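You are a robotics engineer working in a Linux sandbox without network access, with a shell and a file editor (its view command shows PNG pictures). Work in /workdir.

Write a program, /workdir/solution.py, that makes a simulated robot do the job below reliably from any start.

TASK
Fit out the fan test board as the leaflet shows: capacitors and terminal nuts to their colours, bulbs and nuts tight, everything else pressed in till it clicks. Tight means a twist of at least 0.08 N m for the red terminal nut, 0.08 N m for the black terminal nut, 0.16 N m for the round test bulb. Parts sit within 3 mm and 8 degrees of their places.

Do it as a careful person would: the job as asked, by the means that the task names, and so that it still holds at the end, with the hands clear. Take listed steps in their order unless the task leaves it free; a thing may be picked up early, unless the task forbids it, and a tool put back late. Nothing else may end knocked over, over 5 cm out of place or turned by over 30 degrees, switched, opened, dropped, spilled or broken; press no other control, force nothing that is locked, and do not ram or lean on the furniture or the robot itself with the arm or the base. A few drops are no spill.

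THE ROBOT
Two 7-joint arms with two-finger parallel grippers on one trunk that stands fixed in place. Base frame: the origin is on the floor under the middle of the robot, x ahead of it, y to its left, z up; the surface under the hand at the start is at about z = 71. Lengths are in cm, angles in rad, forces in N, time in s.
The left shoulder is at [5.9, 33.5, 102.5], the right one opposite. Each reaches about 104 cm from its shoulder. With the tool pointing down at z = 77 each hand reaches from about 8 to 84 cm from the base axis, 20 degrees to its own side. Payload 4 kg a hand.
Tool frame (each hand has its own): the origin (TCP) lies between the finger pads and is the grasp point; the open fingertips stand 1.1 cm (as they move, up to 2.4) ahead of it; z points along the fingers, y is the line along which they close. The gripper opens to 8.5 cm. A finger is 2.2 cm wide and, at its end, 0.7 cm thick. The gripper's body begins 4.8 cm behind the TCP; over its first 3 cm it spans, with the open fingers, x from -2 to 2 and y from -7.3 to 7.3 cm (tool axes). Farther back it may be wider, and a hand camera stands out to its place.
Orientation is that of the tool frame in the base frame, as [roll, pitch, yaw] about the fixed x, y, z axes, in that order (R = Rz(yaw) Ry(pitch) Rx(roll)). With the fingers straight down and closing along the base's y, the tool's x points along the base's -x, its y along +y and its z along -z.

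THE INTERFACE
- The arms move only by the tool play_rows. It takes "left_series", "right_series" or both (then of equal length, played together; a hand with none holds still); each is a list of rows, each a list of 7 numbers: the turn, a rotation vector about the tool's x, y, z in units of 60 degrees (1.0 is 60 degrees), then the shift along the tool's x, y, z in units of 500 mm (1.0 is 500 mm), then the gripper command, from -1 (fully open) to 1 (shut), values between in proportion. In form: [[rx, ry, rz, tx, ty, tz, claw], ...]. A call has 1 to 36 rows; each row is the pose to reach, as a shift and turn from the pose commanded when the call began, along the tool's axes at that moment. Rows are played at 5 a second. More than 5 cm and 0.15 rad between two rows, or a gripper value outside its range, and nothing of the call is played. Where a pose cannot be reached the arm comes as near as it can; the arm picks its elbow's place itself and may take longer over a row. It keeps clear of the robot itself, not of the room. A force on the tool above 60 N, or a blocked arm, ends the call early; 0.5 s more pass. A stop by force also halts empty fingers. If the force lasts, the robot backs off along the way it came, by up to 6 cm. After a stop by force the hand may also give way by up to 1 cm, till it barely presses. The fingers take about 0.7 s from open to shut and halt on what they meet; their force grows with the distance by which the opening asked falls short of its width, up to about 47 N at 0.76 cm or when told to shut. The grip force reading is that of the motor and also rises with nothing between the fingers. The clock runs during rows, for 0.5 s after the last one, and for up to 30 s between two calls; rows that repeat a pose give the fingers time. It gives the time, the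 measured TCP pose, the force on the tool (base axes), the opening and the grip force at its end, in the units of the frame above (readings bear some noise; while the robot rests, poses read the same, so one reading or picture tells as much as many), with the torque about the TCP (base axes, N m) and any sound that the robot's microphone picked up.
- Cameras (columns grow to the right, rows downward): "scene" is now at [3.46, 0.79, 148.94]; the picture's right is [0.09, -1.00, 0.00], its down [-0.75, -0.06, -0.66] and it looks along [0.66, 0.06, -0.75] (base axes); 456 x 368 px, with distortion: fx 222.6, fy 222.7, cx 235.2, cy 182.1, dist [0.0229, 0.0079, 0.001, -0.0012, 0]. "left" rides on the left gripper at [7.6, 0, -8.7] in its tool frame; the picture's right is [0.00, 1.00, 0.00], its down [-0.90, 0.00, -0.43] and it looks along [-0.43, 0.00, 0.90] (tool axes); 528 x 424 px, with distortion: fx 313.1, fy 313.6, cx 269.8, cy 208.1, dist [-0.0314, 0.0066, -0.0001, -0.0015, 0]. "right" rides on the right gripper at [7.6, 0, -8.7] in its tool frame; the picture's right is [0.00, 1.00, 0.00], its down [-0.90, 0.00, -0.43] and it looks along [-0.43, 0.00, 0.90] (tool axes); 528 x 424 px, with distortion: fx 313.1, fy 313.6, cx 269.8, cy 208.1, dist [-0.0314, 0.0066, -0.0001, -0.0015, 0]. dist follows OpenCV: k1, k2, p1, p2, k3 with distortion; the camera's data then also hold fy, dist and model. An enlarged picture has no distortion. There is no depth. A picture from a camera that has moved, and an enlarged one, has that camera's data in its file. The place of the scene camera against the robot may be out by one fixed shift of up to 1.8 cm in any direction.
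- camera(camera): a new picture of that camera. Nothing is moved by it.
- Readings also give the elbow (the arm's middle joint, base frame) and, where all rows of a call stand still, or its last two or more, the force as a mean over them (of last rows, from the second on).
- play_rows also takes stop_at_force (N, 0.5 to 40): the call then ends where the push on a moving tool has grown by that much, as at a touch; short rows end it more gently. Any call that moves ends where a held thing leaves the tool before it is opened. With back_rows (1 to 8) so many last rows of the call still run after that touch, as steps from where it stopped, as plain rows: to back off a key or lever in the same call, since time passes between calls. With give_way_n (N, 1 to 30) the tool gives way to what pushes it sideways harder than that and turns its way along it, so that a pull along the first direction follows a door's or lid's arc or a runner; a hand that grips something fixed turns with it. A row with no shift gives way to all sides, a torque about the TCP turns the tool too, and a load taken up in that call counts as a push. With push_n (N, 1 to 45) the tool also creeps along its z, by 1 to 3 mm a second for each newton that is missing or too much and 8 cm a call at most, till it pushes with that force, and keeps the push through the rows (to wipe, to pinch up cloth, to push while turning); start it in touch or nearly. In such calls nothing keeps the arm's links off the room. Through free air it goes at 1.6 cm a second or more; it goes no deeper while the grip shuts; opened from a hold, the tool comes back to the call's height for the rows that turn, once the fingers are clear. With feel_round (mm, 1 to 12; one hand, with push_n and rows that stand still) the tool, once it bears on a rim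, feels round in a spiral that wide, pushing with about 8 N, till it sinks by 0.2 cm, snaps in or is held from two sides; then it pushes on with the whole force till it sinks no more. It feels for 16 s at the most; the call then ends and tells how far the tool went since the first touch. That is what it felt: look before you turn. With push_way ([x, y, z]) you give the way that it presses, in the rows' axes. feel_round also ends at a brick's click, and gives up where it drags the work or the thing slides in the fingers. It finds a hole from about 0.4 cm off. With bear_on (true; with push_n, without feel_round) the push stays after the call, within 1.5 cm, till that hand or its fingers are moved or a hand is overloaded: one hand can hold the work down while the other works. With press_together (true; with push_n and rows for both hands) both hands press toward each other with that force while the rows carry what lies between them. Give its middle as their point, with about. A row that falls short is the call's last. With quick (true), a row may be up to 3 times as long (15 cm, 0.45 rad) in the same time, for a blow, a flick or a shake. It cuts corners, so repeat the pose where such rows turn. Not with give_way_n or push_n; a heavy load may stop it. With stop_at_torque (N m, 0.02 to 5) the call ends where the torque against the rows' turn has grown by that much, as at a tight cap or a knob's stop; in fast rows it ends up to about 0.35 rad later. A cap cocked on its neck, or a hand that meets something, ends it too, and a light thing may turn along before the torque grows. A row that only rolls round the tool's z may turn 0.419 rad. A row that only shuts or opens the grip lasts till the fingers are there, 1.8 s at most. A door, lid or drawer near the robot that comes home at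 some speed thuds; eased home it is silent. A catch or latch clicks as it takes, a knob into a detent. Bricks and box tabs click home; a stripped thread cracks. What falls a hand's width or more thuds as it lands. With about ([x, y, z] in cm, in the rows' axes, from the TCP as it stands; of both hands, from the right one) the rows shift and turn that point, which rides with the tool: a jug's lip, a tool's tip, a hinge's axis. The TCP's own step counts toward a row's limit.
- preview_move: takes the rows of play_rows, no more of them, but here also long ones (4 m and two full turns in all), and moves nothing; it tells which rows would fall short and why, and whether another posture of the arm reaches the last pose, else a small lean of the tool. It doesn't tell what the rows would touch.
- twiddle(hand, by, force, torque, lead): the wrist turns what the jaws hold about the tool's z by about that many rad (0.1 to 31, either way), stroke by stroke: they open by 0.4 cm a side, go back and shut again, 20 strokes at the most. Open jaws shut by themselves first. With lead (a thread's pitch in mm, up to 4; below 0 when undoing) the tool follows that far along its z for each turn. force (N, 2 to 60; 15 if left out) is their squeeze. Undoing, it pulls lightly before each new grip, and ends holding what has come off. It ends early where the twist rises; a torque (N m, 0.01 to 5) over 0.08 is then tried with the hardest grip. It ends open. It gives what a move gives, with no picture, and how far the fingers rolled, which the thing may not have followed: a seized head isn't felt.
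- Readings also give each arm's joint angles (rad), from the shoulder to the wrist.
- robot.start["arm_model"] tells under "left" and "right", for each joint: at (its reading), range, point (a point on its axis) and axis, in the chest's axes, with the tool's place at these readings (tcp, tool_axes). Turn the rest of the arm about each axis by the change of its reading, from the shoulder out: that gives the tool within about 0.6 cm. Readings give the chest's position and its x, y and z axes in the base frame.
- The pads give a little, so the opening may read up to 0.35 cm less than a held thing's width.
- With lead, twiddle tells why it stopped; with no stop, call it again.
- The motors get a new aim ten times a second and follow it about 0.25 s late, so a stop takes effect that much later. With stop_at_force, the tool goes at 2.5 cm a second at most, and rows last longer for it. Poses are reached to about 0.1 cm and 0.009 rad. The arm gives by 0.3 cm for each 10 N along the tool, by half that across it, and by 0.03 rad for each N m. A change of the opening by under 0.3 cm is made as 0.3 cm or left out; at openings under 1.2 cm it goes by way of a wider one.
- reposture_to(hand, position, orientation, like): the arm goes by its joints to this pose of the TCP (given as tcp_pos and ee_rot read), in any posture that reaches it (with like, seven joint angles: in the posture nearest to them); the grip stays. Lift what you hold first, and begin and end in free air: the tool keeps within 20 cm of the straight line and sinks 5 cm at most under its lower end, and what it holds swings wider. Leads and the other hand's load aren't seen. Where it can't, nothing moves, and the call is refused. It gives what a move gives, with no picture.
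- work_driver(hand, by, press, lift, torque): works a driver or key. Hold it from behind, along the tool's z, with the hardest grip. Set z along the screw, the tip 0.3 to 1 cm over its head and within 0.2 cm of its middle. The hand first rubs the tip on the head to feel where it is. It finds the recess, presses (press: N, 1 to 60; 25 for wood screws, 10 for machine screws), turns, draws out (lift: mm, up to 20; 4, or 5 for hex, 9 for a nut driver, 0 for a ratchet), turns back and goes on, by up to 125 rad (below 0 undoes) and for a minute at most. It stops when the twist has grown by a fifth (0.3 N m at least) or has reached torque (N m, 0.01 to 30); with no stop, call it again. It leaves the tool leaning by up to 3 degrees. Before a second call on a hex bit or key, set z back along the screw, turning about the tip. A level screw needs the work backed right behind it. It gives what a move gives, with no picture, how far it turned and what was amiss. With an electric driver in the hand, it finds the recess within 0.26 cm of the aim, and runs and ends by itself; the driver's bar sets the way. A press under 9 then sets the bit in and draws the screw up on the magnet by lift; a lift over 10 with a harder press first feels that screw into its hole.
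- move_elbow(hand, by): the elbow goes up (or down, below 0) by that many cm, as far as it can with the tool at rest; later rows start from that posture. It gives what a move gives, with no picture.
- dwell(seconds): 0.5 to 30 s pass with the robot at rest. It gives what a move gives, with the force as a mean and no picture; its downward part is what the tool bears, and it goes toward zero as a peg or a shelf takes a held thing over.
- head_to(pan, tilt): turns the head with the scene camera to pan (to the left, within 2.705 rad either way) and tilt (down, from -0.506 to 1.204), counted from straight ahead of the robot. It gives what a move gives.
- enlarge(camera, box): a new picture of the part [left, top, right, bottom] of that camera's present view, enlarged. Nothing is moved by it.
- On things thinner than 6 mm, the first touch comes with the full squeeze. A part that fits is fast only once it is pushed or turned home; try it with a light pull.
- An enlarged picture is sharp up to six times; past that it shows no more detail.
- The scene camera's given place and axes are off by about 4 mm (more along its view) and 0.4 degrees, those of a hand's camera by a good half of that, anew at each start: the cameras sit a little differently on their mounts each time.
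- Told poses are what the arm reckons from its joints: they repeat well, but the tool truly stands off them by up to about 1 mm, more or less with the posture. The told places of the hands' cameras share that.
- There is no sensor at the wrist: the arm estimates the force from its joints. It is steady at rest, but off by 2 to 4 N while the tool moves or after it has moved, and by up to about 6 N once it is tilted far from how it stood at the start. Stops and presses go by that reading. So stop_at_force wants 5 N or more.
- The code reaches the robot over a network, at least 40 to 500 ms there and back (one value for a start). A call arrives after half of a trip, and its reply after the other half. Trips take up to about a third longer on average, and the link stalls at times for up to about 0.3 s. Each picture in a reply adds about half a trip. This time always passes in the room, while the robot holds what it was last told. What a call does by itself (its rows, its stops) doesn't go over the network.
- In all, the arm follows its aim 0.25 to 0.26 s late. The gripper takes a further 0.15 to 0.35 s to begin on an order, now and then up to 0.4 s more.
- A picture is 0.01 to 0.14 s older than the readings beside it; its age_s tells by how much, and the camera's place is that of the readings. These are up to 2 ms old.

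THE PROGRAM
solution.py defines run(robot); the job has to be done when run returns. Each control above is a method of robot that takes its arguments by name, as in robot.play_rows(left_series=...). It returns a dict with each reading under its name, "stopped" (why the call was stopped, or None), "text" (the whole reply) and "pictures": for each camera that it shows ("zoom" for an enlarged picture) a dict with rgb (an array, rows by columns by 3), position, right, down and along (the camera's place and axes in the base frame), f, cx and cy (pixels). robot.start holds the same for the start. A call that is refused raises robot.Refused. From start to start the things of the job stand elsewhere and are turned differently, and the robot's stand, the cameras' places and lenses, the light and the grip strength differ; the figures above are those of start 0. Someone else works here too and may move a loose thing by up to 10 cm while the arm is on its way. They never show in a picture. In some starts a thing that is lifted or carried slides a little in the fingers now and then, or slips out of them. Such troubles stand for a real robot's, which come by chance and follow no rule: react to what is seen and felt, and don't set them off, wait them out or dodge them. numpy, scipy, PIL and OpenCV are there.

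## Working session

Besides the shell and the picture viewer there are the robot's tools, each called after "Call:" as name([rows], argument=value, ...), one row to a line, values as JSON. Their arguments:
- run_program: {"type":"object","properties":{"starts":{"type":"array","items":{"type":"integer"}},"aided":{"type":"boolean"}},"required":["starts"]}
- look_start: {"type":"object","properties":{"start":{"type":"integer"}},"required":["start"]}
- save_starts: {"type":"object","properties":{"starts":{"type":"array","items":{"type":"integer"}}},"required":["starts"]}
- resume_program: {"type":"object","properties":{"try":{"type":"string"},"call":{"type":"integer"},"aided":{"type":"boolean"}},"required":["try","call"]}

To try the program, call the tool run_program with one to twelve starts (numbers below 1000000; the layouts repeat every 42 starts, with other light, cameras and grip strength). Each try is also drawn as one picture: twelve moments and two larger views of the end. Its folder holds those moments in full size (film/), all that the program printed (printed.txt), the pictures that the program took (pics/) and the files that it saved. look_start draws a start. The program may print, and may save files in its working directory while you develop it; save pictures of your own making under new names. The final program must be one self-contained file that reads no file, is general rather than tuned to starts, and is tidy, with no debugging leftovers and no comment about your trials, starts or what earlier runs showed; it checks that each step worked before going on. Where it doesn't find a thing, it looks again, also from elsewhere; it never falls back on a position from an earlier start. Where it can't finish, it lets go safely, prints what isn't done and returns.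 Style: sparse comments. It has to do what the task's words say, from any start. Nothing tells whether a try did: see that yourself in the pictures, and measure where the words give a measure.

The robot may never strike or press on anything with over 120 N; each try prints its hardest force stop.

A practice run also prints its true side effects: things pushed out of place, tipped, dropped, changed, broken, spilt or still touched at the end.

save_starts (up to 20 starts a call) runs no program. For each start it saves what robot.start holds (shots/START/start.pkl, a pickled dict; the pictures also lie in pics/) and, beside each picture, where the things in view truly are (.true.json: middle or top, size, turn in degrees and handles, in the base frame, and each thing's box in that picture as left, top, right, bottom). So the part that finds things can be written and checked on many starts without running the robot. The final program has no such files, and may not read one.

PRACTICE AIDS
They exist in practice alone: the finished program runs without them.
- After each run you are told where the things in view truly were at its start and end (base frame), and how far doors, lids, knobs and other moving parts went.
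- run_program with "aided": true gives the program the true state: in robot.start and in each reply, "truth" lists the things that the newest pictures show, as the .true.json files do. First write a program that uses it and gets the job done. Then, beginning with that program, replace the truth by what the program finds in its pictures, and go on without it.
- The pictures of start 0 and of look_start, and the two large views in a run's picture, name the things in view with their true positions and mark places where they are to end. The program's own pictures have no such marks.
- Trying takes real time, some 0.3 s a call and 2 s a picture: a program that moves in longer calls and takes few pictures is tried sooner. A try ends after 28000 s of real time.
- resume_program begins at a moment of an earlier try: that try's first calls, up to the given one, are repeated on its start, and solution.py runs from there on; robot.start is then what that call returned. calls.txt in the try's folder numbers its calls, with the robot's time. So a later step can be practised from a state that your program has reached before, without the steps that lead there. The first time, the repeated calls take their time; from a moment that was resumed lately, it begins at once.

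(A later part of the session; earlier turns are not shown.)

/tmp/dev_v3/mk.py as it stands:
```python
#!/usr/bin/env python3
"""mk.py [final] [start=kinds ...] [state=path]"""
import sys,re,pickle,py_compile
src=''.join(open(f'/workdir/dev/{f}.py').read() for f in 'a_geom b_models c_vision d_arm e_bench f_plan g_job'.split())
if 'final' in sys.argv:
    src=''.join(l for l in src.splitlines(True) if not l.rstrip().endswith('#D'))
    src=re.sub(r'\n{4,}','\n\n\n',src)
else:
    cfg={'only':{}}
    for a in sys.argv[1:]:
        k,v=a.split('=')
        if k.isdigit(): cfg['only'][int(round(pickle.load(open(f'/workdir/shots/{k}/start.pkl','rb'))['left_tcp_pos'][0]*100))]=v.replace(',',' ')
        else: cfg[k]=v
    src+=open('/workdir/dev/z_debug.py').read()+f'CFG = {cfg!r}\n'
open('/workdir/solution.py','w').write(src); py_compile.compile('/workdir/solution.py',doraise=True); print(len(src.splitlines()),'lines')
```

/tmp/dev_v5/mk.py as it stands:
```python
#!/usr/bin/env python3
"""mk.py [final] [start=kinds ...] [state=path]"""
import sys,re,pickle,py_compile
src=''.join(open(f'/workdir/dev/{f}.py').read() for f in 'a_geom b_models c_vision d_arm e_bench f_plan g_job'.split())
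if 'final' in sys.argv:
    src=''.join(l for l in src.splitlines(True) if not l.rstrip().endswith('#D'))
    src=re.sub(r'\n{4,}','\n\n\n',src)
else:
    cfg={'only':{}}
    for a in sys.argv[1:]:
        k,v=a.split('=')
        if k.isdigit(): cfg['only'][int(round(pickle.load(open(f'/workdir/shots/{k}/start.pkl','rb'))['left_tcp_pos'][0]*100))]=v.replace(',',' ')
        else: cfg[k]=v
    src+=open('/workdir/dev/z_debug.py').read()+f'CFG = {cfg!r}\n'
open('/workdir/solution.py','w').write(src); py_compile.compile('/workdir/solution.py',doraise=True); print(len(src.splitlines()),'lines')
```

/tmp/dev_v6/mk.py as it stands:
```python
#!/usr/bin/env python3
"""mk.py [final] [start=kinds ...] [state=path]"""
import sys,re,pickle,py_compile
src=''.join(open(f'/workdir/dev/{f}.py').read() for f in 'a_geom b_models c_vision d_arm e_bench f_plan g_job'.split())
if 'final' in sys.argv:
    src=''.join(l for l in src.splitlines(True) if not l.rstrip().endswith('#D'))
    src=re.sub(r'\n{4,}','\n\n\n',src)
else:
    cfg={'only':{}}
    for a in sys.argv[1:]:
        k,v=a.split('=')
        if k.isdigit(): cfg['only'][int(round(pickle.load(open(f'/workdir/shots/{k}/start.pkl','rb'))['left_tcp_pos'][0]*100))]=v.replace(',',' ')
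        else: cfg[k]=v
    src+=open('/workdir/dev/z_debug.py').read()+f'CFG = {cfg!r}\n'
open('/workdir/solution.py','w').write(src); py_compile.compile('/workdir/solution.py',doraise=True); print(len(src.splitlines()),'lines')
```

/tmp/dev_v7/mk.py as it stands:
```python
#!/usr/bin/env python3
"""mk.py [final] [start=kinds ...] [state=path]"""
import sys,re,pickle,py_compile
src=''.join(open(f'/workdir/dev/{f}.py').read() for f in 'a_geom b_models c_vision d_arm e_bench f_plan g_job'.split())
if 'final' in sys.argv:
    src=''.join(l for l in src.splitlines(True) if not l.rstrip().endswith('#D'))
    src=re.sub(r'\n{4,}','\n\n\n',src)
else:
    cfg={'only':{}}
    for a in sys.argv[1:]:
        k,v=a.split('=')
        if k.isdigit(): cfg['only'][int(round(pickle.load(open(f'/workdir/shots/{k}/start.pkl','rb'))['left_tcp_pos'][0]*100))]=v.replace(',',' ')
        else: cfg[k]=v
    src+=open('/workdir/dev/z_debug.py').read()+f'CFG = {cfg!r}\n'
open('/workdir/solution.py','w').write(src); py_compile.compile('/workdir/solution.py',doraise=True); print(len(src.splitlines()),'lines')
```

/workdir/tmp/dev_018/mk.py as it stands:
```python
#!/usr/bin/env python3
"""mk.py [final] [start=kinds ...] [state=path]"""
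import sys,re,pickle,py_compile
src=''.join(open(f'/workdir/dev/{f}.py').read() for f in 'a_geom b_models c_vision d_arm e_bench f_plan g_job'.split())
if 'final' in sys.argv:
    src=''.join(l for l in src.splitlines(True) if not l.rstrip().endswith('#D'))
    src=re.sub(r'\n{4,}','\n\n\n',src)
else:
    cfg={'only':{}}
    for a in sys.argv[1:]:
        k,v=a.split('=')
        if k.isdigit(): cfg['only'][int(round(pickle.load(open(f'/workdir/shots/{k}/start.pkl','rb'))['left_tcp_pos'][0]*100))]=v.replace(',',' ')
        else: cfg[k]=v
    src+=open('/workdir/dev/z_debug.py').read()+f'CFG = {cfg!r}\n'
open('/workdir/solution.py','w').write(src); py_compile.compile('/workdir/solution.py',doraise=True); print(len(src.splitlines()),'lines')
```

```bash
cd /workdir && cat runs/028_start70/printed.txt | tail; cut -c1-200 runs/028_start70/log.txt | grep -vE "STROKE" | head -90
```

```text
 1141.0 ===== 15 link at (-7.2, -4.7) on the board cpu 0 real 1
 1161.5   mat right 0.82 0 [0. 0.]
 1161.5 inspect [ 44.49 -30.03  71.  ] missing []
 1161.5   ways [(inf, 'link'), (inf, 'link')]
 1161.5  > shift right 1.3 w 2.4 (array([ 52.8, -29.1,  75.1]), 'tilt', 0) 0.5
 1170.0   sees 0.53 [0.04 0.02]
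 1176.5   in hand 0.45 new new  [2.2 2.1] [-0. -0. -0.] [ 0.  -0.  -0.1] 
 1179.2  > set down right 1.4 w 2.4 (array([36.2,  0.9, 74.1]), 'tilt', 16) 0.5
 1184.7   in hand 0.47 None None [0.6  0.61] [6.6] [-0.03 -0.   -0.01] [ 0.1 -1.  -0.1] 
 1191.2  > pick left 4.1 w 1.4 (array([38.1,  0.3, 74.1]), 'tilt', 0) 0.5
 1202.1   sees 0.45 [0.14 0.08]
 1208.3   in hand 0.45 new new  [3.4 3.7] [0.   0.04 0.01] [0.  0.  0.2] 
 1210.1  > hand over right 3.6 w 1.4  0.5
 1219.5   in hand 0.38 None None [0.47 0.47] [4.2] [-0.    0.01  0.  ] [-0.1 -0.1  0. ] 
 1226.9   taker sees 0.41 [-0.01  0.1  -0.  ]
 1243.7   in hand 0.4 new new  [3.5 4. ] [0.02 0.03 0.07] [ 0.  -0.1  0.1] 
 1243.7  > insert right 1.0 w 1.4 (array([ 48.3, -15.8,  79.6]), 'tilt', 0) 0.5
 1251.1   in hand 0.45 None None [0.45 0.45] [4.9] [-0.01 -0.    0.04] [-0.  0. -0.] 
 1251.1   board 0.74 [0.03 0.07 0.  ] 0.1
 1252.9   in hand 0.44 None None [0.41 0.41] [3.7] [ 0.   -0.   -0.02] [ 0. -0.  0.] 
 1252.9   board 0.72 [ 0.01  0.05 -0.  ] 0.1
 1254.9   aim [0.09 0.05 0.01] 0.29
 1258.4   TOUCH link -0.96 of 1.05 [-0.06 -0.05]
 1260.6   PUSHED link [-0.   -0.05 -0.04] 0.1 True [-2.6 -1.6 25.7]
 1266.0 ===== 16 red nut at (-7.2, -9.2) on the board cpu 8 real 157
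 1266.0  > pick right 1.1 w 2.44 (array([36.7, 20.3, 74.4]), 'tilt', 1) 0.5
 1271.1   sees 0.43 [0.08 0.03]
 1276.7   in hand 0.51 new new  [11.4 11.9] [-0.01  0.03  0.07] [ 0.  -0.1  0. ] 
 1278.4  > insert right 0.5 w 2.44 (array([ 48.3, -20.2,  78.7]), 'tilt', 0) 0.5
 1283.5   in hand 0.41 None None [0.49 0.49] [12.4] [-0.02  0.    0.02] [ 0.  -0.1  0. ] 
 1283.5   board 0.7 [-0.06 -0.08  0.01] 0.1
 1285.3   in hand 0.38 None None [0.46 0.46] [12.] [ 0. -0. -0.] [-0.   0.1 -0. ] 
 1285.3   board 0.66 [ 0.06  0.05 -0.  ] 0.3
 1287.3   aim [-0.04  0.02 -0.01] 0.26
 1289.5   TOUCH red nut -0.55 of 1.25 [-0.03  0.01]
 1296.2   THREAD 2.2 height -0.58 [0.01 0.08]
 1297.6   PULL rose 0.01 [ 1.1  0.1 -9.7]
 1301.4   turn right -2.88 -8.12 0.67 0
 1308.3   board 0.71 [-0.04 -0.05  0.  ] -0.0
 1423.7     ! right twiddle the twist at the wrist rose to the torque asked for {'fingers rolled': 0.017, 'strokes': 2}
 1423.7   SCREWED red nut 40.35 True
 1425.5 ===== 17 black nut at (-7.2, -13.5) on the board cpu 10 real 408
 1425.5  > pick right 1.4 w 2.44 (array([40.6, 13. , 74.5]), 'tilt', 0) 0.5
 1430.2   sees 0.59 [0.07 0.01]
 1435.5   in hand 0.6 new new  [13.3 13.3] [ 0.02  0.03 -0.05] [ 0.  -0.2  0. ] 
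 1437.3  > insert right 1.0 w 2.44 (array([ 48.2, -24.5,  78.9]), 'tilt', 0) 0.5
 1440.5   in hand 0.57 None None [0.34 0.34] [10.9] [ 0.02  0.   -0.02] [-0.  -0.2 -0. ] 
 1440.5   board 0.57 [-0.01  0.04  0.  ] 0.1
 1442.3   in hand 0.53 None None [0.35 0.35] [10.3] [-0. -0.  0.] [0. 0. 0.] 
 1442.3   board 0.55 [-0.05 -0.01 -0.01] -0.1
 1444.3   aim [ 0.02 -0.07  0.07] 0.3
 1446.6   TOUCH black nut -0.6 of 1.25 [ 0.06 -0.03]
 1453.0   THREAD 1.98 height -0.64 [0.04 0.07]
 1454.4   PULL rose 0.0 [ 2.4  0.1 -8.7]
 1458.2   turn right -3.14 -8.38 1.87 0
 1464.7   board 0.58 [-0.02 -0.   -0.  ] -0.1
 1575.3     ! right twiddle the twist at the wrist rose to the torque asked for {'fingers rolled': 0.017, 'strokes': 2}
 1575.3   SCREWED black nut 38.79 True
 1577.3 ===== 18 bulb at (7.2, 5.5) on the board cpu 11 real 632
 1577.3  > pick right 0.7 w 4.5 (array([58.7, 14.4, 77.7]), 'tilt', 15) 0.5
 1586.7   sees 0.47 [0.05 0.01]
 1593.1   in hand 0.12 new new  [10.  10.4] [0.01 0.02 0.01] [ 0.  0. -0.] 
 1595.7  > insert right 0.5 w 4.5 (array([62.4, -5.5, 82.3]), 'tilt', 15) 0.5
 1604.6   in hand 0.39 None slid [0.2 0.2] [8.1 9.3] [-0.05  0.01  0.03] [ 0.3 -0.2 -0.1] SLID
 1604.6   board 0.69 [ 0.09 -0.   -0.  ] -0.1
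 1607.0   in hand 0.46 None None [0.83 0.83] [14.8] [ 0.01 -0.   -0.  ] [-0.  -0.3  0. ] 
 1607.0   board 0.65 [0.01 0.   0.01] -0.1
 1609.5   aim [-0.02  0.11  0.02] 0.19
 1613.8   TOUCH bulb -1.25 of 2.15 [0.02 0.04]
 1621.4   THREAD 2.2 height -1.35 [0.11 0.13]
 1622.8   PULL rose 0.0 [ 2.3  1.1 -5.8]
 1626.6   turn right -3.14 -8.12 0.71 0
 1634.4   board 0.69 [-0.04 -0.03 -0.  ] -0.1
 1693.8     ! right play_rows stopped in row 11 (right hand): the torque grew by the amount asked; the commanded pose is now the measured on 
 1726.1     ! right play_rows stopped in row 4 (right hand): the torque grew by the amount asked; the commanded pose is now the measured one 
 1732.0     ! right play_rows stopped in row 3 (right hand): the torque grew by the amount asked; the commanded pose is now the measured one 
 1733.2   SCREWED bulb 16.74 True
 1735.0 ===== 19 bulb at (7.2, 12.2) on the board cpu 14 real 847
 1735.0  > pick left 0.7 w 4.5 (array([58.8, 24.6, 77.7]), 'tilt', 10) 0.5
 1744.8   sees 0.66 [0.07 0.03]
 1751.5   in hand 0.38 new new  [8.1 8.6] [-0.01  0.03 -0.04] [ 0.1  0.1 -0. ] 
 1754.0  > insert left 0.5 w 4.5 (array([62.5,  1.3, 82.4]), 'tilt', 15) 0.5
 1758.1   in hand 0.31 None slid [0.14 0.14] [3.1 3.6] [-0.17  0.01  0.04] [-0.  -6.1  0. ] SLID
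 1758.1  > insert left 0.9 w 4.5 (array([62.6,  1.3, 82.4]), 'tilt', 9) 0.5
 1760.8   in hand 0.41 None None [0.42 0.42] [16.8] [-0.01 -0.01  0.  ] [ 0.3 -0.4 -0. ] 
 1760.8   board 0.72 [ 0.01  0.08 -0.  ] -0.3
 1763.1   in hand 0.39 None None [0.41 0.41] [17.6] [ 0. -0.  0.] [ 0.1  0.1 -0. ] 
 1763.1   board 0.72 [0.02 0.   0.01] -0.3
 1765.7   aim [0.01 0.02 0.03] 0.44
 1769.8   TOUCH bulb -1.21 of 2.15 [ 0.01 -0.04]
```

```bash
cd /workdir && cut -c1-200 runs/028_start70/log.txt | grep -vE "STROKE" | tail -14; cp -r dev /tmp/dev_v8; python3 dev/mk.py final && python3 tmp/lint.py; python3 dev/mk.py
```

```text
 1763.1   in hand 0.39 None None [0.41 0.41] [17.6] [ 0. -0.  0.] [ 0.1  0.1 -0. ] 
 1763.1   board 0.72 [0.02 0.   0.01] -0.3
 1765.7   aim [0.01 0.02 0.03] 0.44
 1769.8   TOUCH bulb -1.21 of 2.15 [ 0.01 -0.04]
 1777.4   THREAD 2.2 height -1.33 [ 0.17 -0.04]
 1778.8   PULL rose 0.0 [-4.2 -1.5 -6.7]
 1783.9   turn left -4.19 -9.42 1.02 0
 1791.4   board 0.68 [-0.02  0.04 -0.02] -0.2
 1874.1     ! left play_rows stopped in row 10 (left hand): the torque grew by the amount asked; the commanded pose is now the measured one 
 1880.9     ! left play_rows stopped in row 2 (left hand): the torque grew by the amount asked; the commanded pose is now the measured one 
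 1885.9     ! left play_rows stopped in row 3 (left hand): the torque grew by the amount asked; the commanded pose is now the measured one 
 1887.1   SCREWED bulb 17.3 True
 1888.9 ===== 20 None cpu 18 real 1068
 1894.4 END cpu 18 real 1072
2535 lines
undefined []
2670 lines
```

View /workdir/runs/028_start70/film.png

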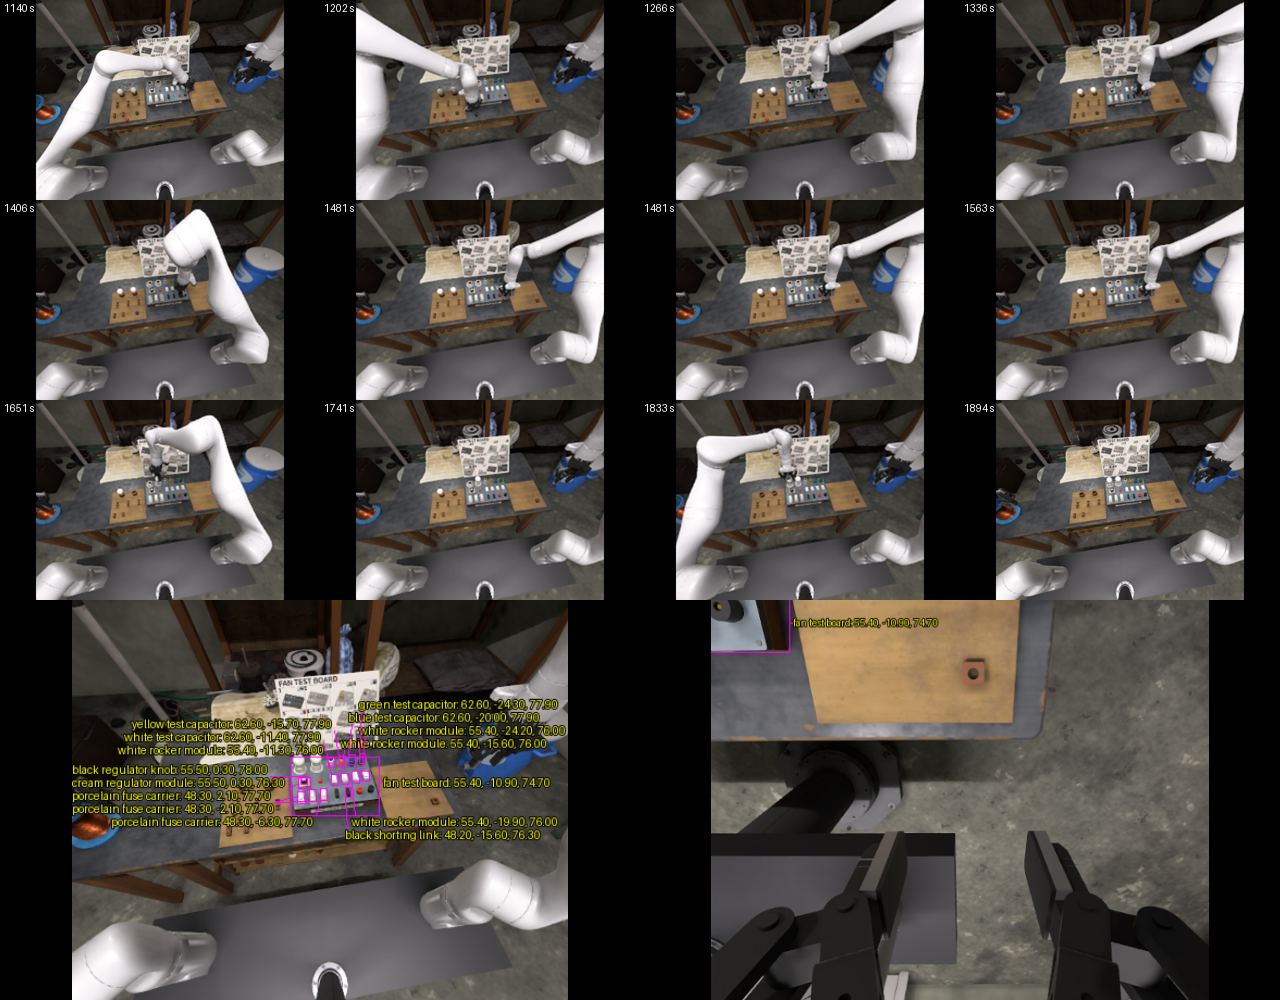

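Call:
run_program(starts=[126,128,130,132,134,136,138,140,142,144,146,148])

```text
start 126: the program ran to its end; ended at 2042 s after 973 calls; force stops 1, the hardest at 60 N; side effects: none; picture: runs/029_start126/film.png
truly, at the start (base frame, cm): fan test board middle [60.5, -1.0, 74.7], turned -90.0 degrees; white rocker module middle [56.9, -20.5, 72.9], turned 101.0 degrees; white rocker module middle [56.2, -28.4, 73.3], turned -90.0 degrees; white rocker module middle [54.4, -33.0, 72.9], turned 37.0 degrees; white rocker module middle [69.1, -45.0, 72.6], turned -49.0 degrees; cream regulator module middle [50.0, -25.8, 73.7], turned -30.0 degrees; black regulator knob middle [43.7, -17.8, 72.3], turned -18.0 degrees; red neon lens middle [41.9, -38.0, 72.6], turned -53.0 degrees; white test capacitor middle [76.2, -34.0, 72.2], turned -2.0 degrees; yellow test capacitor middle [69.1, -23.0, 72.6], turned -26.0 degrees; blue test capacitor middle [74.8, -25.1, 72.2], turned -158.0 degrees; green test capacitor middle [78.7, -32.9, 72.2], turned 176.0 degrees; porcelain fuse carrier middle [44.9, 14.5, 72.0], turned -101.0 degrees; porcelain fuse carrier middle [54.7, 29.5, 73.7], turned -90.0 degrees; porcelain fuse carrier middle [54.7, 21.5, 73.7], turned -90.0 degrees; black shorting link middle [49.9, 38.7, 72.5], turned 153.0 degrees
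truly, at the end (base frame, cm): fan test board middle [60.5, -1.0, 74.7], turned -90.0 degrees; white rocker module middle [60.5, -14.3, 76.0], turned -90.0 degrees; white rocker module middle [60.5, -1.4, 76.0], turned 90.0 degrees; white rocker module middle [60.5, -5.7, 76.0], turned 90.0 degrees; white rocker module middle [60.5, -10.0, 76.0], turned -90.0 degrees; cream regulator module middle [60.5, 10.2, 76.3], turned -90.0 degrees; black regulator knob middle [60.5, 10.2, 78.0], turned 129.0 degrees; red neon lens middle [60.5, 4.0, 75.9], turned -27.0 degrees; white test capacitor middle [67.7, -1.4, 77.9], turned -168.0 degrees; yellow test capacitor middle [67.7, -5.7, 77.9], turned -135.0 degrees; blue test capacitor middle [67.7, -10.0, 77.9], turned -27.0 degrees; green test capacitor middle [67.7, -14.3, 77.9], turned -79.0 degrees; porcelain fuse carrier middle [53.3, 12.0, 77.7], turned 90.0 degrees; porcelain fuse carrier middle [53.3, 7.8, 77.7], turned -90.0 degrees; porcelain fuse carrier middle [53.3, 3.6, 77.7], turned -90.0 degrees; black shorting link middle [53.3, -1.4, 76.3], turned -90.0 degrees

start 128: the program ran to its end; ended at 1888 s after 930 calls; force stops 0; side effects: none; picture: runs/029_start128/film.png
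truly, at the start (base frame, cm): fan test board middle [55.5, 9.0, 74.7], turned -90.0 degrees; white rocker module middle [51.2, -12.2, 73.3], turned -90.0 degrees; white rocker module middle [51.2, -18.4, 73.3], turned -90.0 degrees; white rocker module middle [51.4, -29.1, 72.9], turned -67.0 degrees; white rocker module middle [35.1, -19.5, 72.8], turned -180.0 degrees; cream regulator module middle [37.1, -4.3, 72.9], turned 154.0 degrees; black regulator knob middle [40.7, -18.7, 72.7], turned -146.0 degrees; red neon lens middle [38.6, -28.0, 72.6], turned -87.0 degrees; white test capacitor middle [61.0, -10.7, 73.0], turned -62.0 degrees; yellow test capacitor middle [69.2, -14.9, 72.2], turned -18.0 degrees; blue test capacitor middle [65.4, -30.7, 72.2], turned 68.0 degrees; green test capacitor middle [59.7, -23.3, 73.0], turned 17.0 degrees; porcelain fuse carrier middle [41.9, 47.3, 72.9], turned -65.0 degrees; porcelain fuse carrier middle [49.2, 39.7, 73.7], turned -89.0 degrees; porcelain fuse carrier middle [49.4, 31.7, 73.7], turned -89.0 degrees; black shorting link middle [40.6, 24.3, 71.7], turned 125.0 degrees
truly, at the end (base frame, cm): fan test board middle [55.4, 9.1, 74.7], turned -90.0 degrees; white rocker module middle [55.4, 8.7, 76.0], turned 90.0 degrees; white rocker module middle [55.4, 4.4, 76.0], turned 90.0 degrees; white rocker module middle [55.4, 0.1, 76.0], turned 90.0 degrees; white rocker module middle [55.4, -4.2, 76.0], turned 90.0 degrees; cream regulator module middle [55.4, 20.3, 76.3], turned -90.0 degrees; black regulator knob middle [55.4, 20.3, 78.0], turned 4.0 degrees; red neon lens middle [55.4, 14.1, 75.9], turned 132.0 degrees; white test capacitor middle [62.6, 8.6, 77.9], turned -64.0 degrees; yellow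 test capacitor middle [62.6, 4.3, 77.9], turned -14.0 degrees; blue test capacitor middle [62.6, 0.0, 77.9], turned -166.0 degrees; green test capacitor middle [62.5, -4.3, 78.0], turned 46.0 degrees; porcelain fuse carrier middle [48.3, 22.1, 77.7], turned 90.0 degrees; porcelain fuse carrier middle [48.2, 13.7, 77.7], turned -90.0 degrees; porcelain fuse carrier middle [48.3, 17.9, 77.7], turned -90.0 degrees; black shorting link middle [48.2, 4.4, 76.3], turned -90.0 degrees

start 130: the program ran to its end; ended at 2038 s after 1108 calls; force stops 0; side effects: none; picture: runs/029_start130/film.png
truly, at the start (base frame, cm): fan test board middle [70.5, -1.0, 74.7], turned -90.0 degrees; white rocker module middle [60.3, -37.9, 72.9], turned 140.0 degrees; white rocker module middle [54.8, -12.8, 72.1], turned 136.0 degrees; white rocker module middle [56.6, -28.1, 72.9], turned 106.0 degrees; white rocker module middle [76.3, -42.0, 72.9], turned -25.0 degrees; cream regulator module middle [53.6, -21.4, 73.7], turned 59.0 degrees; black regulator knob middle [51.7, -37.0, 72.7], turned 75.0 degrees; red neon lens middle [51.5, -30.8, 72.6], turned 80.0 degrees; white test capacitor middle [84.5, -20.9, 72.2], turned -51.0 degrees; yellow test capacitor middle [82.5, -25.7, 72.2], turned -126.0 degrees; blue test capacitor middle [80.8, -35.4, 72.2], turned 174.0 degrees; green test capacitor middle [85.1, -29.7, 72.2], turned 48.0 degrees; porcelain fuse carrier middle [64.7, 37.5, 73.7], turned -90.0 degrees; porcelain fuse carrier middle [64.7, 29.5, 73.7], turned -90.0 degrees; porcelain fuse carrier middle [57.2, 19.5, 72.8], turned -128.0 degrees; black shorting link middle [56.2, 39.0, 73.6], turned -90.0 degrees
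truly, at the end (base frame, cm): fan test board middle [70.3, -1.0, 74.7], turned -90.0 degrees; white rocker module middle [70.3, -14.3, 76.0], turned 90.0 degrees; white rocker module middle [70.3, -5.7, 76.0], turned -90.0 degrees; white rocker module middle [70.3, -10.0, 76.0], turned -90.0 degrees; white rocker module middle [70.3, -1.4, 76.0], turned -90.0 degrees; cream regulator module middle [70.4, 10.2, 76.3], turned 90.0 degrees; black regulator knob middle [70.4, 10.2, 78.0], turned 134.0 degrees; red neon lens middle [70.4, 4.0, 75.9], turned -5.0 degrees; white test capacitor middle [77.5, -1.4, 77.9], turned 15.0 degrees; yellow test capacitor middle [77.5, -5.7, 77.9], turned -131.0 degrees; blue test capacitor middle [77.5, -10.0, 78.0], turned -152.0 degrees; green test capacitor middle [77.5, -14.3, 77.9], turned -120.0 degrees; porcelain fuse carrier middle [63.2, 7.9, 77.7], turned -90.0 degrees; porcelain fuse carrier middle [63.2, 3.7, 77.7], turned -90.0 degrees; porcelain fuse carrier middle [63.2, 12.1, 77.7], turned 90.0 degrees; black shorting link middle [63.1, -1.3, 76.3], turned -90.0 degrees

start 132: the program ran to its end; ended at 2207 s after 1035 calls; force stops 0; side effects: none; picture: runs/029_start132/film.png
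truly, at the start (base frame, cm): fan test board middle [65.5, -6.0, 74.7], turned -90.0 degrees; white rocker module middle [57.7, -38.6, 72.9], turned 69.0 degrees; white rocker module middle [62.9, -41.7, 72.9], turned 174.0 degrees; white rocker module middle [50.8, -20.9, 72.1], turned 6.0 degrees; white rocker module middle [71.8, -47.6, 72.9], turned -106.0 degrees; cream regulator module middle [46.6, -35.0, 73.7], turned -86.0 degrees; black regulator knob middle [53.6, -27.7, 72.7], turned 24.0 degrees; red neon lens middle [58.8, -43.9, 72.6], turned -120.0 degrees; white test capacitor middle [75.8, -25.3, 72.2], turned 12.0 degrees; yellow test capacitor middle [80.2, -34.7, 72.2], turned -137.0 degrees; blue test capacitor middle [75.4, -41.2, 72.2], turned -52.0 degrees; green test capacitor middle [77.0, -31.2, 72.2], turned -3.0 degrees; porcelain fuse carrier middle [56.5, 32.4, 72.8], turned 17.0 degrees; porcelain fuse carrier middle [53.5, 16.6, 72.8], turned 94.0 degrees; porcelain fuse carrier middle [61.0, 17.5, 73.7], turned -93.0 degrees; black shorting link middle [48.9, 19.4, 72.5], turned -177.0 degrees
truly, at the end (base frame, cm): fan test board middle [65.4, -6.0, 74.7], turned -90.0 degrees; white rocker module middle [65.3, -14.9, 76.0], turned -90.0 degrees; white rocker module middle [65.3, -10.7, 76.0], turned -90.0 degrees; white rocker module middle [65.4, -6.4, 76.0], turned 90.0 degrees; white rocker module middle [65.3, -19.3, 76.0], turned -90.0 degrees; cream regulator module middle [65.4, 5.2, 76.3], turned -90.0 degrees; black regulator knob middle [65.4, 5.2, 78.0], turned 40.0 degrees; red neon lens middle [65.4, -1.0, 75.9], turned -28.0 degrees; white test capacitor middle [72.6, -6.4, 77.9], turned -63.0 degrees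; yellow test capacitor middle [72.5, -10.7, 77.9], turned -162.0 degrees; blue test capacitor middle [72.5, -15.0, 77.9], turned -61.0 degrees; green test capacitor middle [72.5, -19.3, 77.9], turned -163.0 degrees; porcelain fuse carrier middle [58.3, 7.1, 77.7], turned -90.0 degrees; porcelain fuse carrier middle [58.3, 2.9, 77.7], turned -90.0 degrees; porcelain fuse carrier middle [58.2, -1.3, 77.7], turned 90.0 degrees; black shorting link middle [58.2, -6.3, 76.3], turned -90.0 degrees

start 134: the program ran to its end; ended at 2049 s after 904 calls; force stops 0; side effects: none; picture: runs/029_start134/film.png
truly, at the start (base frame, cm): fan test board middle [55.5, -6.0, 74.7], turned -90.0 degrees; white rocker module middle [55.8, -41.0, 72.9], turned -102.0 degrees; white rocker module middle [48.9, -36.7, 72.9], turned -48.0 degrees; white rocker module middle [46.2, -42.5, 72.9], turned 3.0 degrees; white rocker module middle [54.4, -47.7, 72.9], turned -122.0 degrees; cream regulator module middle [37.9, -32.0, 73.7], turned -40.0 degrees; black regulator knob middle [39.0, -44.6, 72.7], turned -58.0 degrees; red neon lens middle [57.1, -28.6, 72.6], turned -85.0 degrees; white test capacitor middle [65.5, -29.1, 72.2], turned 119.0 degrees; yellow test capacitor middle [70.0, -29.6, 72.2], turned -53.0 degrees; blue test capacitor middle [60.4, -35.0, 73.0], turned 95.0 degrees; green test capacitor middle [68.3, -36.8, 72.2], turned -158.0 degrees; porcelain fuse carrier middle [51.5, 33.1, 73.7], turned -92.0 degrees; porcelain fuse carrier middle [51.2, 25.1, 73.7], turned -92.0 degrees; porcelain fuse carrier middle [50.9, 17.1, 73.7], turned -92.0 degrees; black shorting link middle [40.0, 33.0, 72.5], turned -147.0 degrees
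truly, at the end (base frame, cm): fan test board middle [55.4, -6.0, 74.7], turned -90.0 degrees; white rocker module middle [55.3, -19.3, 76.0], turned -90.0 degrees; white rocker module middle [55.4, -6.4, 76.0], turned -90.0 degrees; white rocker module middle [55.3, -15.0, 76.0], turned 90.0 degrees; white rocker module middle [55.3, -10.7, 76.0], turned 90.0 degrees; cream regulator module middle [55.5, 5.2, 76.3], turned -90.0 degrees; black regulator knob middle [55.5, 5.2, 78.0], turned 107.0 degrees; red neon lens middle [55.4, -1.0, 75.9], turned -26.0 degrees; white test capacitor middle [62.6, -6.4, 77.9], turned 76.0 degrees; yellow test capacitor middle [62.6, -10.7, 77.9], turned -167.0 degrees; blue test capacitor middle [62.5, -15.0, 77.9], turned 160.0 degrees; green test capacitor middle [62.5, -19.3, 77.9], turned -134.0 degrees; porcelain fuse carrier middle [48.3, 2.9, 77.7], turned 90.0 degrees; porcelain fuse carrier middle [48.3, 7.1, 77.7], turned 90.0 degrees; porcelain fuse carrier middle [48.2, -1.3, 77.7], turned 90.0 degrees; black shorting link middle [48.2, -10.6, 76.3], turned 90.0 degrees

start 136: the program ran to its end; ended at 3907 s after 2133 calls; force stops 1, the hardest at 60 N; side effects: none; picture: runs/029_start136/film.png
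truly, at the start (base frame, cm): fan test board middle [70.5, -11.0, 74.7], turned -90.0 degrees; white rocker module middle [66.5, -46.3, 72.9], turned -107.0 degrees; white rocker module middle [61.2, -40.1, 72.9], turned -93.0 degrees; white rocker module middle [66.0, -38.3, 72.9], turned 172.0 degrees; white rocker module middle [69.3, -56.0, 72.4], turned -82.0 degrees; cream regulator module middle [52.8, -41.5, 73.7], turned -42.0 degrees; black regulator knob middle [51.5, -31.6, 72.7], turned 72.0 degrees; red neon lens middle [61.7, -32.4, 72.6], turned 174.0 degrees; white test capacitor middle [80.0, -38.5, 72.2], turned 109.0 degrees; yellow test capacitor middle [90.1, -44.3, 72.2], turned -52.0 degrees; blue test capacitor middle [80.5, -31.2, 72.2], turned -136.0 degrees; porcelain fuse carrier middle [64.8, 27.4, 73.7], turned -90.0 degrees; porcelain fuse carrier middle [64.9, 19.4, 73.7], turned -90.0 degrees; porcelain fuse carrier middle [59.1, 29.0, 72.9], turned -16.0 degrees; black shorting link middle [59.5, 12.0, 72.5], turned -38.0 degrees; black shorting link middle [63.7, 13.8, 72.5], turned 15.0 degrees
truly, at the end (base frame, cm): fan test board middle [70.2, -10.9, 74.7], turned -90.0 degrees; white rocker module middle [70.2, -15.6, 76.0], turned 90.0 degrees; white rocker module middle [70.2, -24.2, 76.0], turned 90.0 degrees; white rocker module middle [70.2, -19.9, 76.0], turned 90.0 degrees; white rocker module middle [70.2, -11.3, 76.0], turned -90.0 degrees; cream regulator module middle [70.2, 0.3, 76.3], turned -90.0 degrees; black regulator knob middle [70.2, 0.3, 78.0], turned 12.0 degrees; red neon lens middle [70.2, -5.9, 75.9], turned -33.0 degrees; white test capacitor middle [77.4, -11.3, 77.9], turned -15.0 degrees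; yellow test capacitor middle [77.4, -15.6, 77.9], turned -111.0 degrees; blue test capacitor middle [77.4, -19.9, 77.9], turned 56.0 degrees; green test capacitor middle [77.4, -24.2, 77.9], turned -7.0 degrees; porcelain fuse carrier middle [63.0, -2.1, 77.7], turned 90.0 degrees; porcelain fuse carrier middle [63.0, -6.3, 77.7], turned 90.0 degrees; porcelain fuse carrier middle [63.0, 2.1, 77.7], turned 90.0 degrees; black shorting link middle [63.0, -11.3, 76.3], turned 90.0 degrees

start 138: the program ran to its end; ended at 2021 s after 971 calls; force stops 2, the hardest at 60 N; side effects: none; picture: runs/029_start138/film.png
truly, at the start (base frame, cm): fan test board middle [70.5, 9.0, 74.7], turned -90.0 degrees; white rocker module middle [53.6, -25.8, 72.9], turned -78.0 degrees; white rocker module middle [67.0, -15.2, 72.9], turned -61.0 degrees; white rocker module middle [63.9, -25.5, 72.9], turned -54.0 degrees; white rocker module middle [69.3, -35.9, 72.6], turned -103.0 degrees; cream regulator module middle [60.5, -18.6, 73.7], turned 98.0 degrees; black regulator knob middle [53.6, -2.1, 71.9], turned 49.0 degrees; red neon lens middle [61.3, -10.6, 72.6], turned 13.0 degrees; white test capacitor middle [74.8, -22.8, 73.0], turned -127.0 degrees; yellow test capacitor middle [72.4, -18.4, 73.0], turned 177.0 degrees; blue test capacitor middle [85.2, -16.8, 72.2], turned 62.0 degrees; green test capacitor middle [76.6, -28.9, 73.0], turned -153.0 degrees; porcelain fuse carrier middle [64.7, 47.5, 73.7], turned -90.0 degrees; porcelain fuse carrier middle [59.8, 43.7, 72.9], turned -36.0 degrees; porcelain fuse carrier middle [64.7, 31.5, 73.7], turned -90.0 degrees; black shorting link middle [60.2, 49.3, 72.5], turned -10.0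 degrees
truly, at the end (base frame, cm): fan test board middle [70.4, 9.0, 74.7], turned -90.0 degrees; white rocker module middle [70.4, 8.6, 76.0], turned -90.0 degrees; white rocker module middle [70.4, 0.0, 76.0], turned -90.0 degrees; white rocker module middle [70.4, 4.3, 76.0], turned -90.0 degrees; white rocker module middle [70.4, -4.3, 76.0], turned -90.0 degrees; cream regulator module middle [70.5, 20.2, 76.3], turned 90.0 degrees; black regulator knob middle [70.5, 20.2, 78.0], turned 65.0 degrees; red neon lens middle [70.4, 14.0, 75.9], turned 86.0 degrees; white test capacitor middle [77.6, 8.6, 77.9], turned 69.0 degrees; yellow test capacitor middle [77.6, 4.3, 77.9], turned 149.0 degrees; blue test capacitor middle [77.6, 0.0, 77.9], turned -151.0 degrees; green test capacitor middle [77.6, -4.3, 77.9], turned -139.0 degrees; porcelain fuse carrier middle [63.3, 17.8, 77.7], turned 90.0 degrees; porcelain fuse carrier middle [63.3, 22.0, 77.7], turned -90.0 degrees; porcelain fuse carrier middle [63.3, 13.6, 77.7], turned 90.0 degrees; black shorting link middle [63.2, 8.6, 76.3], turned -90.0 degrees

start 140: the program ran to its end; ended at 2410 s after 1211 calls; force stops 1, the hardest at 60 N; side effects: none; picture: runs/029_start140/film.png
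truly, at the start (base frame, cm): fan test board middle [60.5, -1.0, 74.7], turned -90.0 degrees; white rocker module middle [57.4, -34.5, 72.9], turned 92.0 degrees; white rocker module middle [43.8, -31.4, 72.9], turned 163.0 degrees; white rocker module middle [61.0, -28.1, 72.9], turned 82.0 degrees; white rocker module middle [45.6, -42.8, 72.9], turned -120.0 degrees; cream regulator module middle [47.7, -25.4, 73.7], turned -2.0 degrees; black regulator knob middle [50.1, -33.0, 72.7], turned 161.0 degrees; red neon lens middle [55.3, -21.6, 72.6], turned 177.0 degrees; white test capacitor middle [67.3, -29.5, 73.0], turned -36.0 degrees; yellow test capacitor middle [70.5, -34.8, 72.2], turned -47.0 degrees; blue test capacitor middle [63.3, -23.5, 73.0], turned 163.0 degrees; green test capacitor middle [70.5, -21.6, 72.2], turned -38.0 degrees; porcelain fuse carrier middle [54.7, 37.5, 73.7], turned -90.0 degrees; porcelain fuse carrier middle [52.3, 32.1, 73.0], turned 45.0 degrees; porcelain fuse carrier middle [43.6, 16.1, 72.6], turned -90.0 degrees; black shorting link middle [46.2, 39.0, 73.6], turned -90.0 degrees
truly, at the end (base frame, cm): fan test board middle [60.4, -1.0, 74.7], turned -90.0 degrees; white rocker module middle [60.4, -1.4, 76.0], turned 90.0 degrees; white rocker module middle [60.4, -5.7, 76.0], turned 90.0 degrees; white rocker module middle [60.4, -14.3, 76.0], turned 90.0 degrees; white rocker module middle [60.4, -10.0, 76.0], turned 90.0 degrees; cream regulator module middle [60.4, 10.2, 76.3], turned -90.0 degrees; black regulator knob middle [60.4, 10.2, 78.0], turned -122.0 degrees; red neon lens middle [60.4, 4.0, 75.9], turned -134.0 degrees; white test capacitor middle [99.4, -30.2, 72.2], turned -2.0 degrees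; yellow test capacitor middle [67.6, -5.7, 77.9], turned -41.0 degrees; blue test capacitor middle [67.6, -10.0, 77.9], turned 35.0 degrees; green test capacitor middle [67.6, -14.3, 77.9], turned 11.0 degrees; porcelain fuse carrier middle [53.3, 3.6, 77.7], turned -90.0 degrees; porcelain fuse carrier middle [53.3, 12.0, 77.7], turned 90.0 degrees; porcelain fuse carrier middle [53.3, 7.8, 77.7], turned 90.0 degrees; black shorting link middle [53.2, -1.4, 76.3], turned 90.0 degrees

start 142: the program ran to its end; ended at 2287 s after 983 calls; force stops 0; side effects: none; picture: runs/029_start142/film.png
truly, at the start (base frame, cm): fan test board middle [65.5, -1.0, 74.7], turned -90.0 degrees; white rocker module middle [46.4, -28.7, 72.9], turned 164.0 degrees; white rocker module middle [66.5, -20.4, 72.9], turned 74.0 degrees; white rocker module middle [49.4, -10.5, 72.1], turned 86.0 degrees; white rocker module middle [46.3, -40.3, 72.9], turned 136.0 degrees; cream regulator module middle [48.0, -16.6, 73.3], turned -108.0 degrees; black regulator knob middle [50.7, -34.3, 72.7], turned -116.0 degrees; red neon lens middle [56.9, -22.1, 72.6], turned 9.0 degrees; white test capacitor middle [67.4, -38.3, 73.0], turned 108.0 degrees; yellow test capacitor middle [82.9, -32.4, 72.2], turned -55.0 degrees; blue test capacitor middle [74.7, -34.4, 72.6], turned -46.0 degrees; green test capacitor middle [80.5, -21.5, 72.2], turned -26.0 degrees; porcelain fuse carrier middle [54.8, 37.3, 72.8], turned -14.0 degrees; porcelain fuse carrier middle [48.8, 32.1, 72.8], turned -97.0 degrees; porcelain fuse carrier middle [57.1, 27.9, 73.0], turned 76.0 degrees; black shorting link middle [55.3, 32.5, 72.5], turned 41.0 degrees
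truly, at the end (base frame, cm): fan test board middle [65.4, -1.0, 74.7], turned -90.0 degrees; white rocker module middle [65.4, -5.7, 76.0], turned -90.0 degrees; white rocker module middle [65.4, -14.3, 76.0], turned -90.0 degrees; white rocker module middle [65.4, -10.0, 76.0], turned -90.0 degrees; white rocker module middle [65.4, -1.4, 76.0], turned 90.0 degrees; cream regulator module middle [65.4, 10.2, 76.3], turned 90.0 degrees; black regulator knob middle [65.4, 10.2, 78.0], turned -68.0 degrees; red neon lens middle [65.4, 4.0, 75.9], turned -71.0 degrees; white test capacitor middle [72.6, -1.5, 77.9], turned 49.0 degrees; yellow test capacitor middle [72.6, -5.8, 77.9], turned -74.0 degrees; blue test capacitor middle [72.6, -10.1, 77.9], turned -131.0 degrees; green test capacitor middle [72.6, -14.3, 77.9], turned -59.0 degrees; porcelain fuse carrier middle [58.3, 12.0, 77.7], turned -90.0 degrees; porcelain fuse carrier middle [58.2, 3.6, 77.7], turned 90.0 degrees; porcelain fuse carrier middle [58.3, 7.8, 77.7], turned 90.0 degrees; black shorting link middle [58.2, -1.4, 76.3], turned -90.0 degrees

start 144: the program ran to its end; ended at 1869 s after 954 calls; force stops 0; side effects: none; picture: runs/029_start144/film.png
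truly, at the start (base frame, cm): fan test board middle [70.5, 9.0, 74.7], turned -90.0 degrees; white rocker module middle [59.2, -16.5, 72.9], turned -132.0 degrees; white rocker module middle [51.7, -23.0, 72.9], turned 155.0 degrees; white rocker module middle [66.1, -15.0, 72.9], turned -177.0 degrees; white rocker module middle [66.2, -30.8, 73.3], turned -90.0 degrees; cream regulator module middle [53.2, -6.5, 73.3], turned 69.0 degrees; black regulator knob middle [60.2, -21.2, 72.7], turned -1.0 degrees; red neon lens middle [52.3, -27.3, 72.6], turned 52.0 degrees; white test capacitor middle [76.0, -28.2, 73.0], turned 156.0 degrees; yellow test capacitor middle [76.7, -23.3, 73.0], turned 128.0 degrees; blue test capacitor middle [87.4, -15.8, 72.2], turned -82.0 degrees; green test capacitor middle [81.5, -16.9, 72.2], turned -119.0 degrees; porcelain fuse carrier middle [62.1, 28.3, 72.8], turned -94.0 degrees; porcelain fuse carrier middle [55.2, 37.5, 72.8], turned 169.0 degrees; porcelain fuse carrier middle [65.4, 32.2, 73.7], turned -90.0 degrees; black shorting link middle [54.2, 20.9, 71.7], turned 38.0 degrees
truly, at the end (base frame, cm): fan test board middle [70.4, 9.0, 74.7], turned -90.0 degrees; white rocker module middle [70.4, 4.3, 76.0], turned -90.0 degrees; white rocker module middle [70.4, 0.0, 76.0], turned 90.0 degrees; white rocker module middle [70.4, -4.3, 76.0], turned -90.0 degrees; white rocker module middle [70.4, 8.6, 76.0], turned -90.0 degrees; cream regulator module middle [70.4, 20.2, 76.3], turned -90.0 degrees; black regulator knob middle [70.4, 20.2, 78.0], turned -31.0 degrees; red neon lens middle [70.4, 14.0, 75.9], turned -86.0 degrees; white test capacitor middle [77.6, 8.6, 77.9], turned -169.0 degrees;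 yellow test capacitor middle [77.6, 4.3, 77.9], turned -34.0 degrees; blue test capacitor middle [77.6, 0.0, 77.9], turned 11.0 degrees; green test capacitor middle [77.6, -4.3, 77.9], turned 29.0 degrees; porcelain fuse carrier middle [63.3, 17.8, 77.7], turned -90.0 degrees; porcelain fuse carrier middle [63.3, 22.0, 77.7], turned -90.0 degrees; porcelain fuse carrier middle [63.3, 13.6, 77.7], turned -90.0 degrees; black shorting link middle [63.2, 4.3, 76.3], turned -90.0 degrees

start 146: the program ran to its end; ended at 2151 s after 1033 calls; force stops 0; side effects: none; picture: runs/029_start146/film.png
truly, at the start (base frame, cm): fan test board middle [70.5, -6.0, 74.7], turned -90.0 degrees; white rocker module middle [68.7, -26.2, 72.9], turned 53.0 degrees; white rocker module middle [62.3, -39.0, 72.9], turned -11.0 degrees; white rocker module middle [61.8, -28.0, 72.9], turned -12.0 degrees; white rocker module middle [57.1, -50.6, 72.6], turned -90.0 degrees; cream regulator module middle [52.7, -21.3, 73.3], turned 74.0 degrees; black regulator knob middle [55.8, -31.2, 72.7], turned 165.0 degrees; red neon lens middle [51.5, -28.0, 72.6], turned -59.0 degrees; white test capacitor middle [80.6, -31.3, 72.2], turned 96.0 degrees; yellow test capacitor middle [90.6, -35.7, 72.2], turned 117.0 degrees; blue test capacitor middle [74.2, -45.8, 74.1], turned -90.0 degrees; green test capacitor middle [83.9, -39.0, 72.2], turned 89.0 degrees; porcelain fuse carrier middle [63.8, 33.3, 73.7], turned -88.0 degrees; porcelain fuse carrier middle [52.1, 6.1, 72.0], turned -10.0 degrees; porcelain fuse carrier middle [64.3, 17.3, 73.7], turned -88.0 degrees; black shorting link middle [53.5, 25.2, 72.5], turned -70.0 degrees
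truly, at the end (base frame, cm): fan test board middle [70.4, -6.0, 74.7], turned -90.0 degrees; white rocker module middle [70.4, -15.0, 76.0], turned 91.0 degrees; white rocker module middle [70.4, -6.4, 76.0], turned 90.0 degrees; white rocker module middle [70.4, -10.7, 76.0], turned -90.0 degrees; white rocker module middle [70.4, -19.3, 76.0], turned -89.0 degrees; cream regulator module middle [70.4, 5.2, 76.3], turned -90.0 degrees; black regulator knob middle [70.4, 5.2, 78.0], turned 121.0 degrees; red neon lens middle [70.4, -1.0, 75.9], turned 3.0 degrees; white test capacitor middle [77.6, -6.4, 77.9], turned 32.0 degrees; yellow test capacitor middle [77.6, -10.7, 77.9], turned 30.0 degrees; blue test capacitor middle [77.6, -15.0, 77.9], turned 45.0 degrees; green test capacitor middle [77.6, -19.3, 77.9], turned -111.0 degrees; porcelain fuse carrier middle [63.2, 2.8, 77.7], turned 90.0 degrees; porcelain fuse carrier middle [63.3, 7.0, 77.7], turned -90.0 degrees; porcelain fuse carrier middle [63.2, -1.4, 77.7], turned -90.0 degrees; black shorting link middle [63.2, -6.4, 76.3], turned 90.0 degrees

start 148: the program ran to its end; ended at 2300 s after 999 calls; force stops 0; side effects: none; picture: runs/029_start148/film.png
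truly, at the start (base frame, cm): fan test board middle [60.5, -6.0, 74.7], turned -90.0 degrees; white rocker module middle [60.2, -29.2, 72.9], turned 2.0 degrees; white rocker module middle [50.6, -43.3, 72.9], turned 29.0 degrees; white rocker module middle [43.4, -19.3, 72.1], turned 92.0 degrees; white rocker module middle [41.1, -46.1, 72.9], turned -179.0 degrees; cream regulator module middle [42.2, -33.4, 73.7], turned 122.0 degrees; black regulator knob middle [54.2, -36.3, 72.7], turned -60.0 degrees; red neon lens middle [60.8, -34.3, 72.6], turned -11.0 degrees; white test capacitor middle [69.3, -38.7, 72.6], turned -50.0 degrees; yellow test capacitor middle [71.6, -32.3, 72.2], turned -175.0 degrees; blue test capacitor middle [70.8, -44.6, 72.2], turned 37.0 degrees; green test capacitor middle [64.9, -24.7, 73.0], turned -4.0 degrees; porcelain fuse carrier middle [56.9, 33.0, 73.7], turned -91.0 degrees; porcelain fuse carrier middle [49.6, 21.2, 72.8], turned 173.0 degrees; porcelain fuse carrier middle [44.9, 9.4, 72.0], turned -150.0 degrees; black shorting link middle [44.1, 31.8, 72.5], turned 141.0 degrees
truly, at the end (base frame, cm): fan test board middle [60.5, -6.0, 74.7], turned -90.0 degrees; white rocker module middle [60.5, -15.0, 76.0], turned -90.0 degrees; white rocker module middle [60.5, -6.4, 76.0], turned 90.0 degrees; white rocker module middle [60.5, -10.7, 76.0], turned 91.0 degrees; white rocker module middle [60.5, -19.3, 76.0], turned 90.0 degrees; cream regulator module middle [60.5, 5.2, 76.3], turned 90.0 degrees; black regulator knob middle [60.5, 5.2, 78.0], turned -151.0 degrees; red neon lens middle [60.5, -1.0, 75.9], turned 62.0 degrees; white test capacitor middle [67.7, -6.4, 77.9], turned -7.0 degrees;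 yellow test capacitor middle [67.7, -10.7, 77.9], turned -24.0 degrees; blue test capacitor middle [67.7, -15.0, 77.9], turned -45.0 degrees; green test capacitor middle [67.7, -19.3, 77.9], turned 94.0 degrees; porcelain fuse carrier middle [53.3, -1.4, 77.7], turned -90.0 degrees; porcelain fuse carrier middle [53.3, 2.8, 77.7], turned -90.0 degrees; porcelain fuse carrier middle [53.4, 7.0, 77.7], turned -90.0 degrees; black shorting link middle [53.3, -10.7, 76.3], turned 90.0 degrees
```

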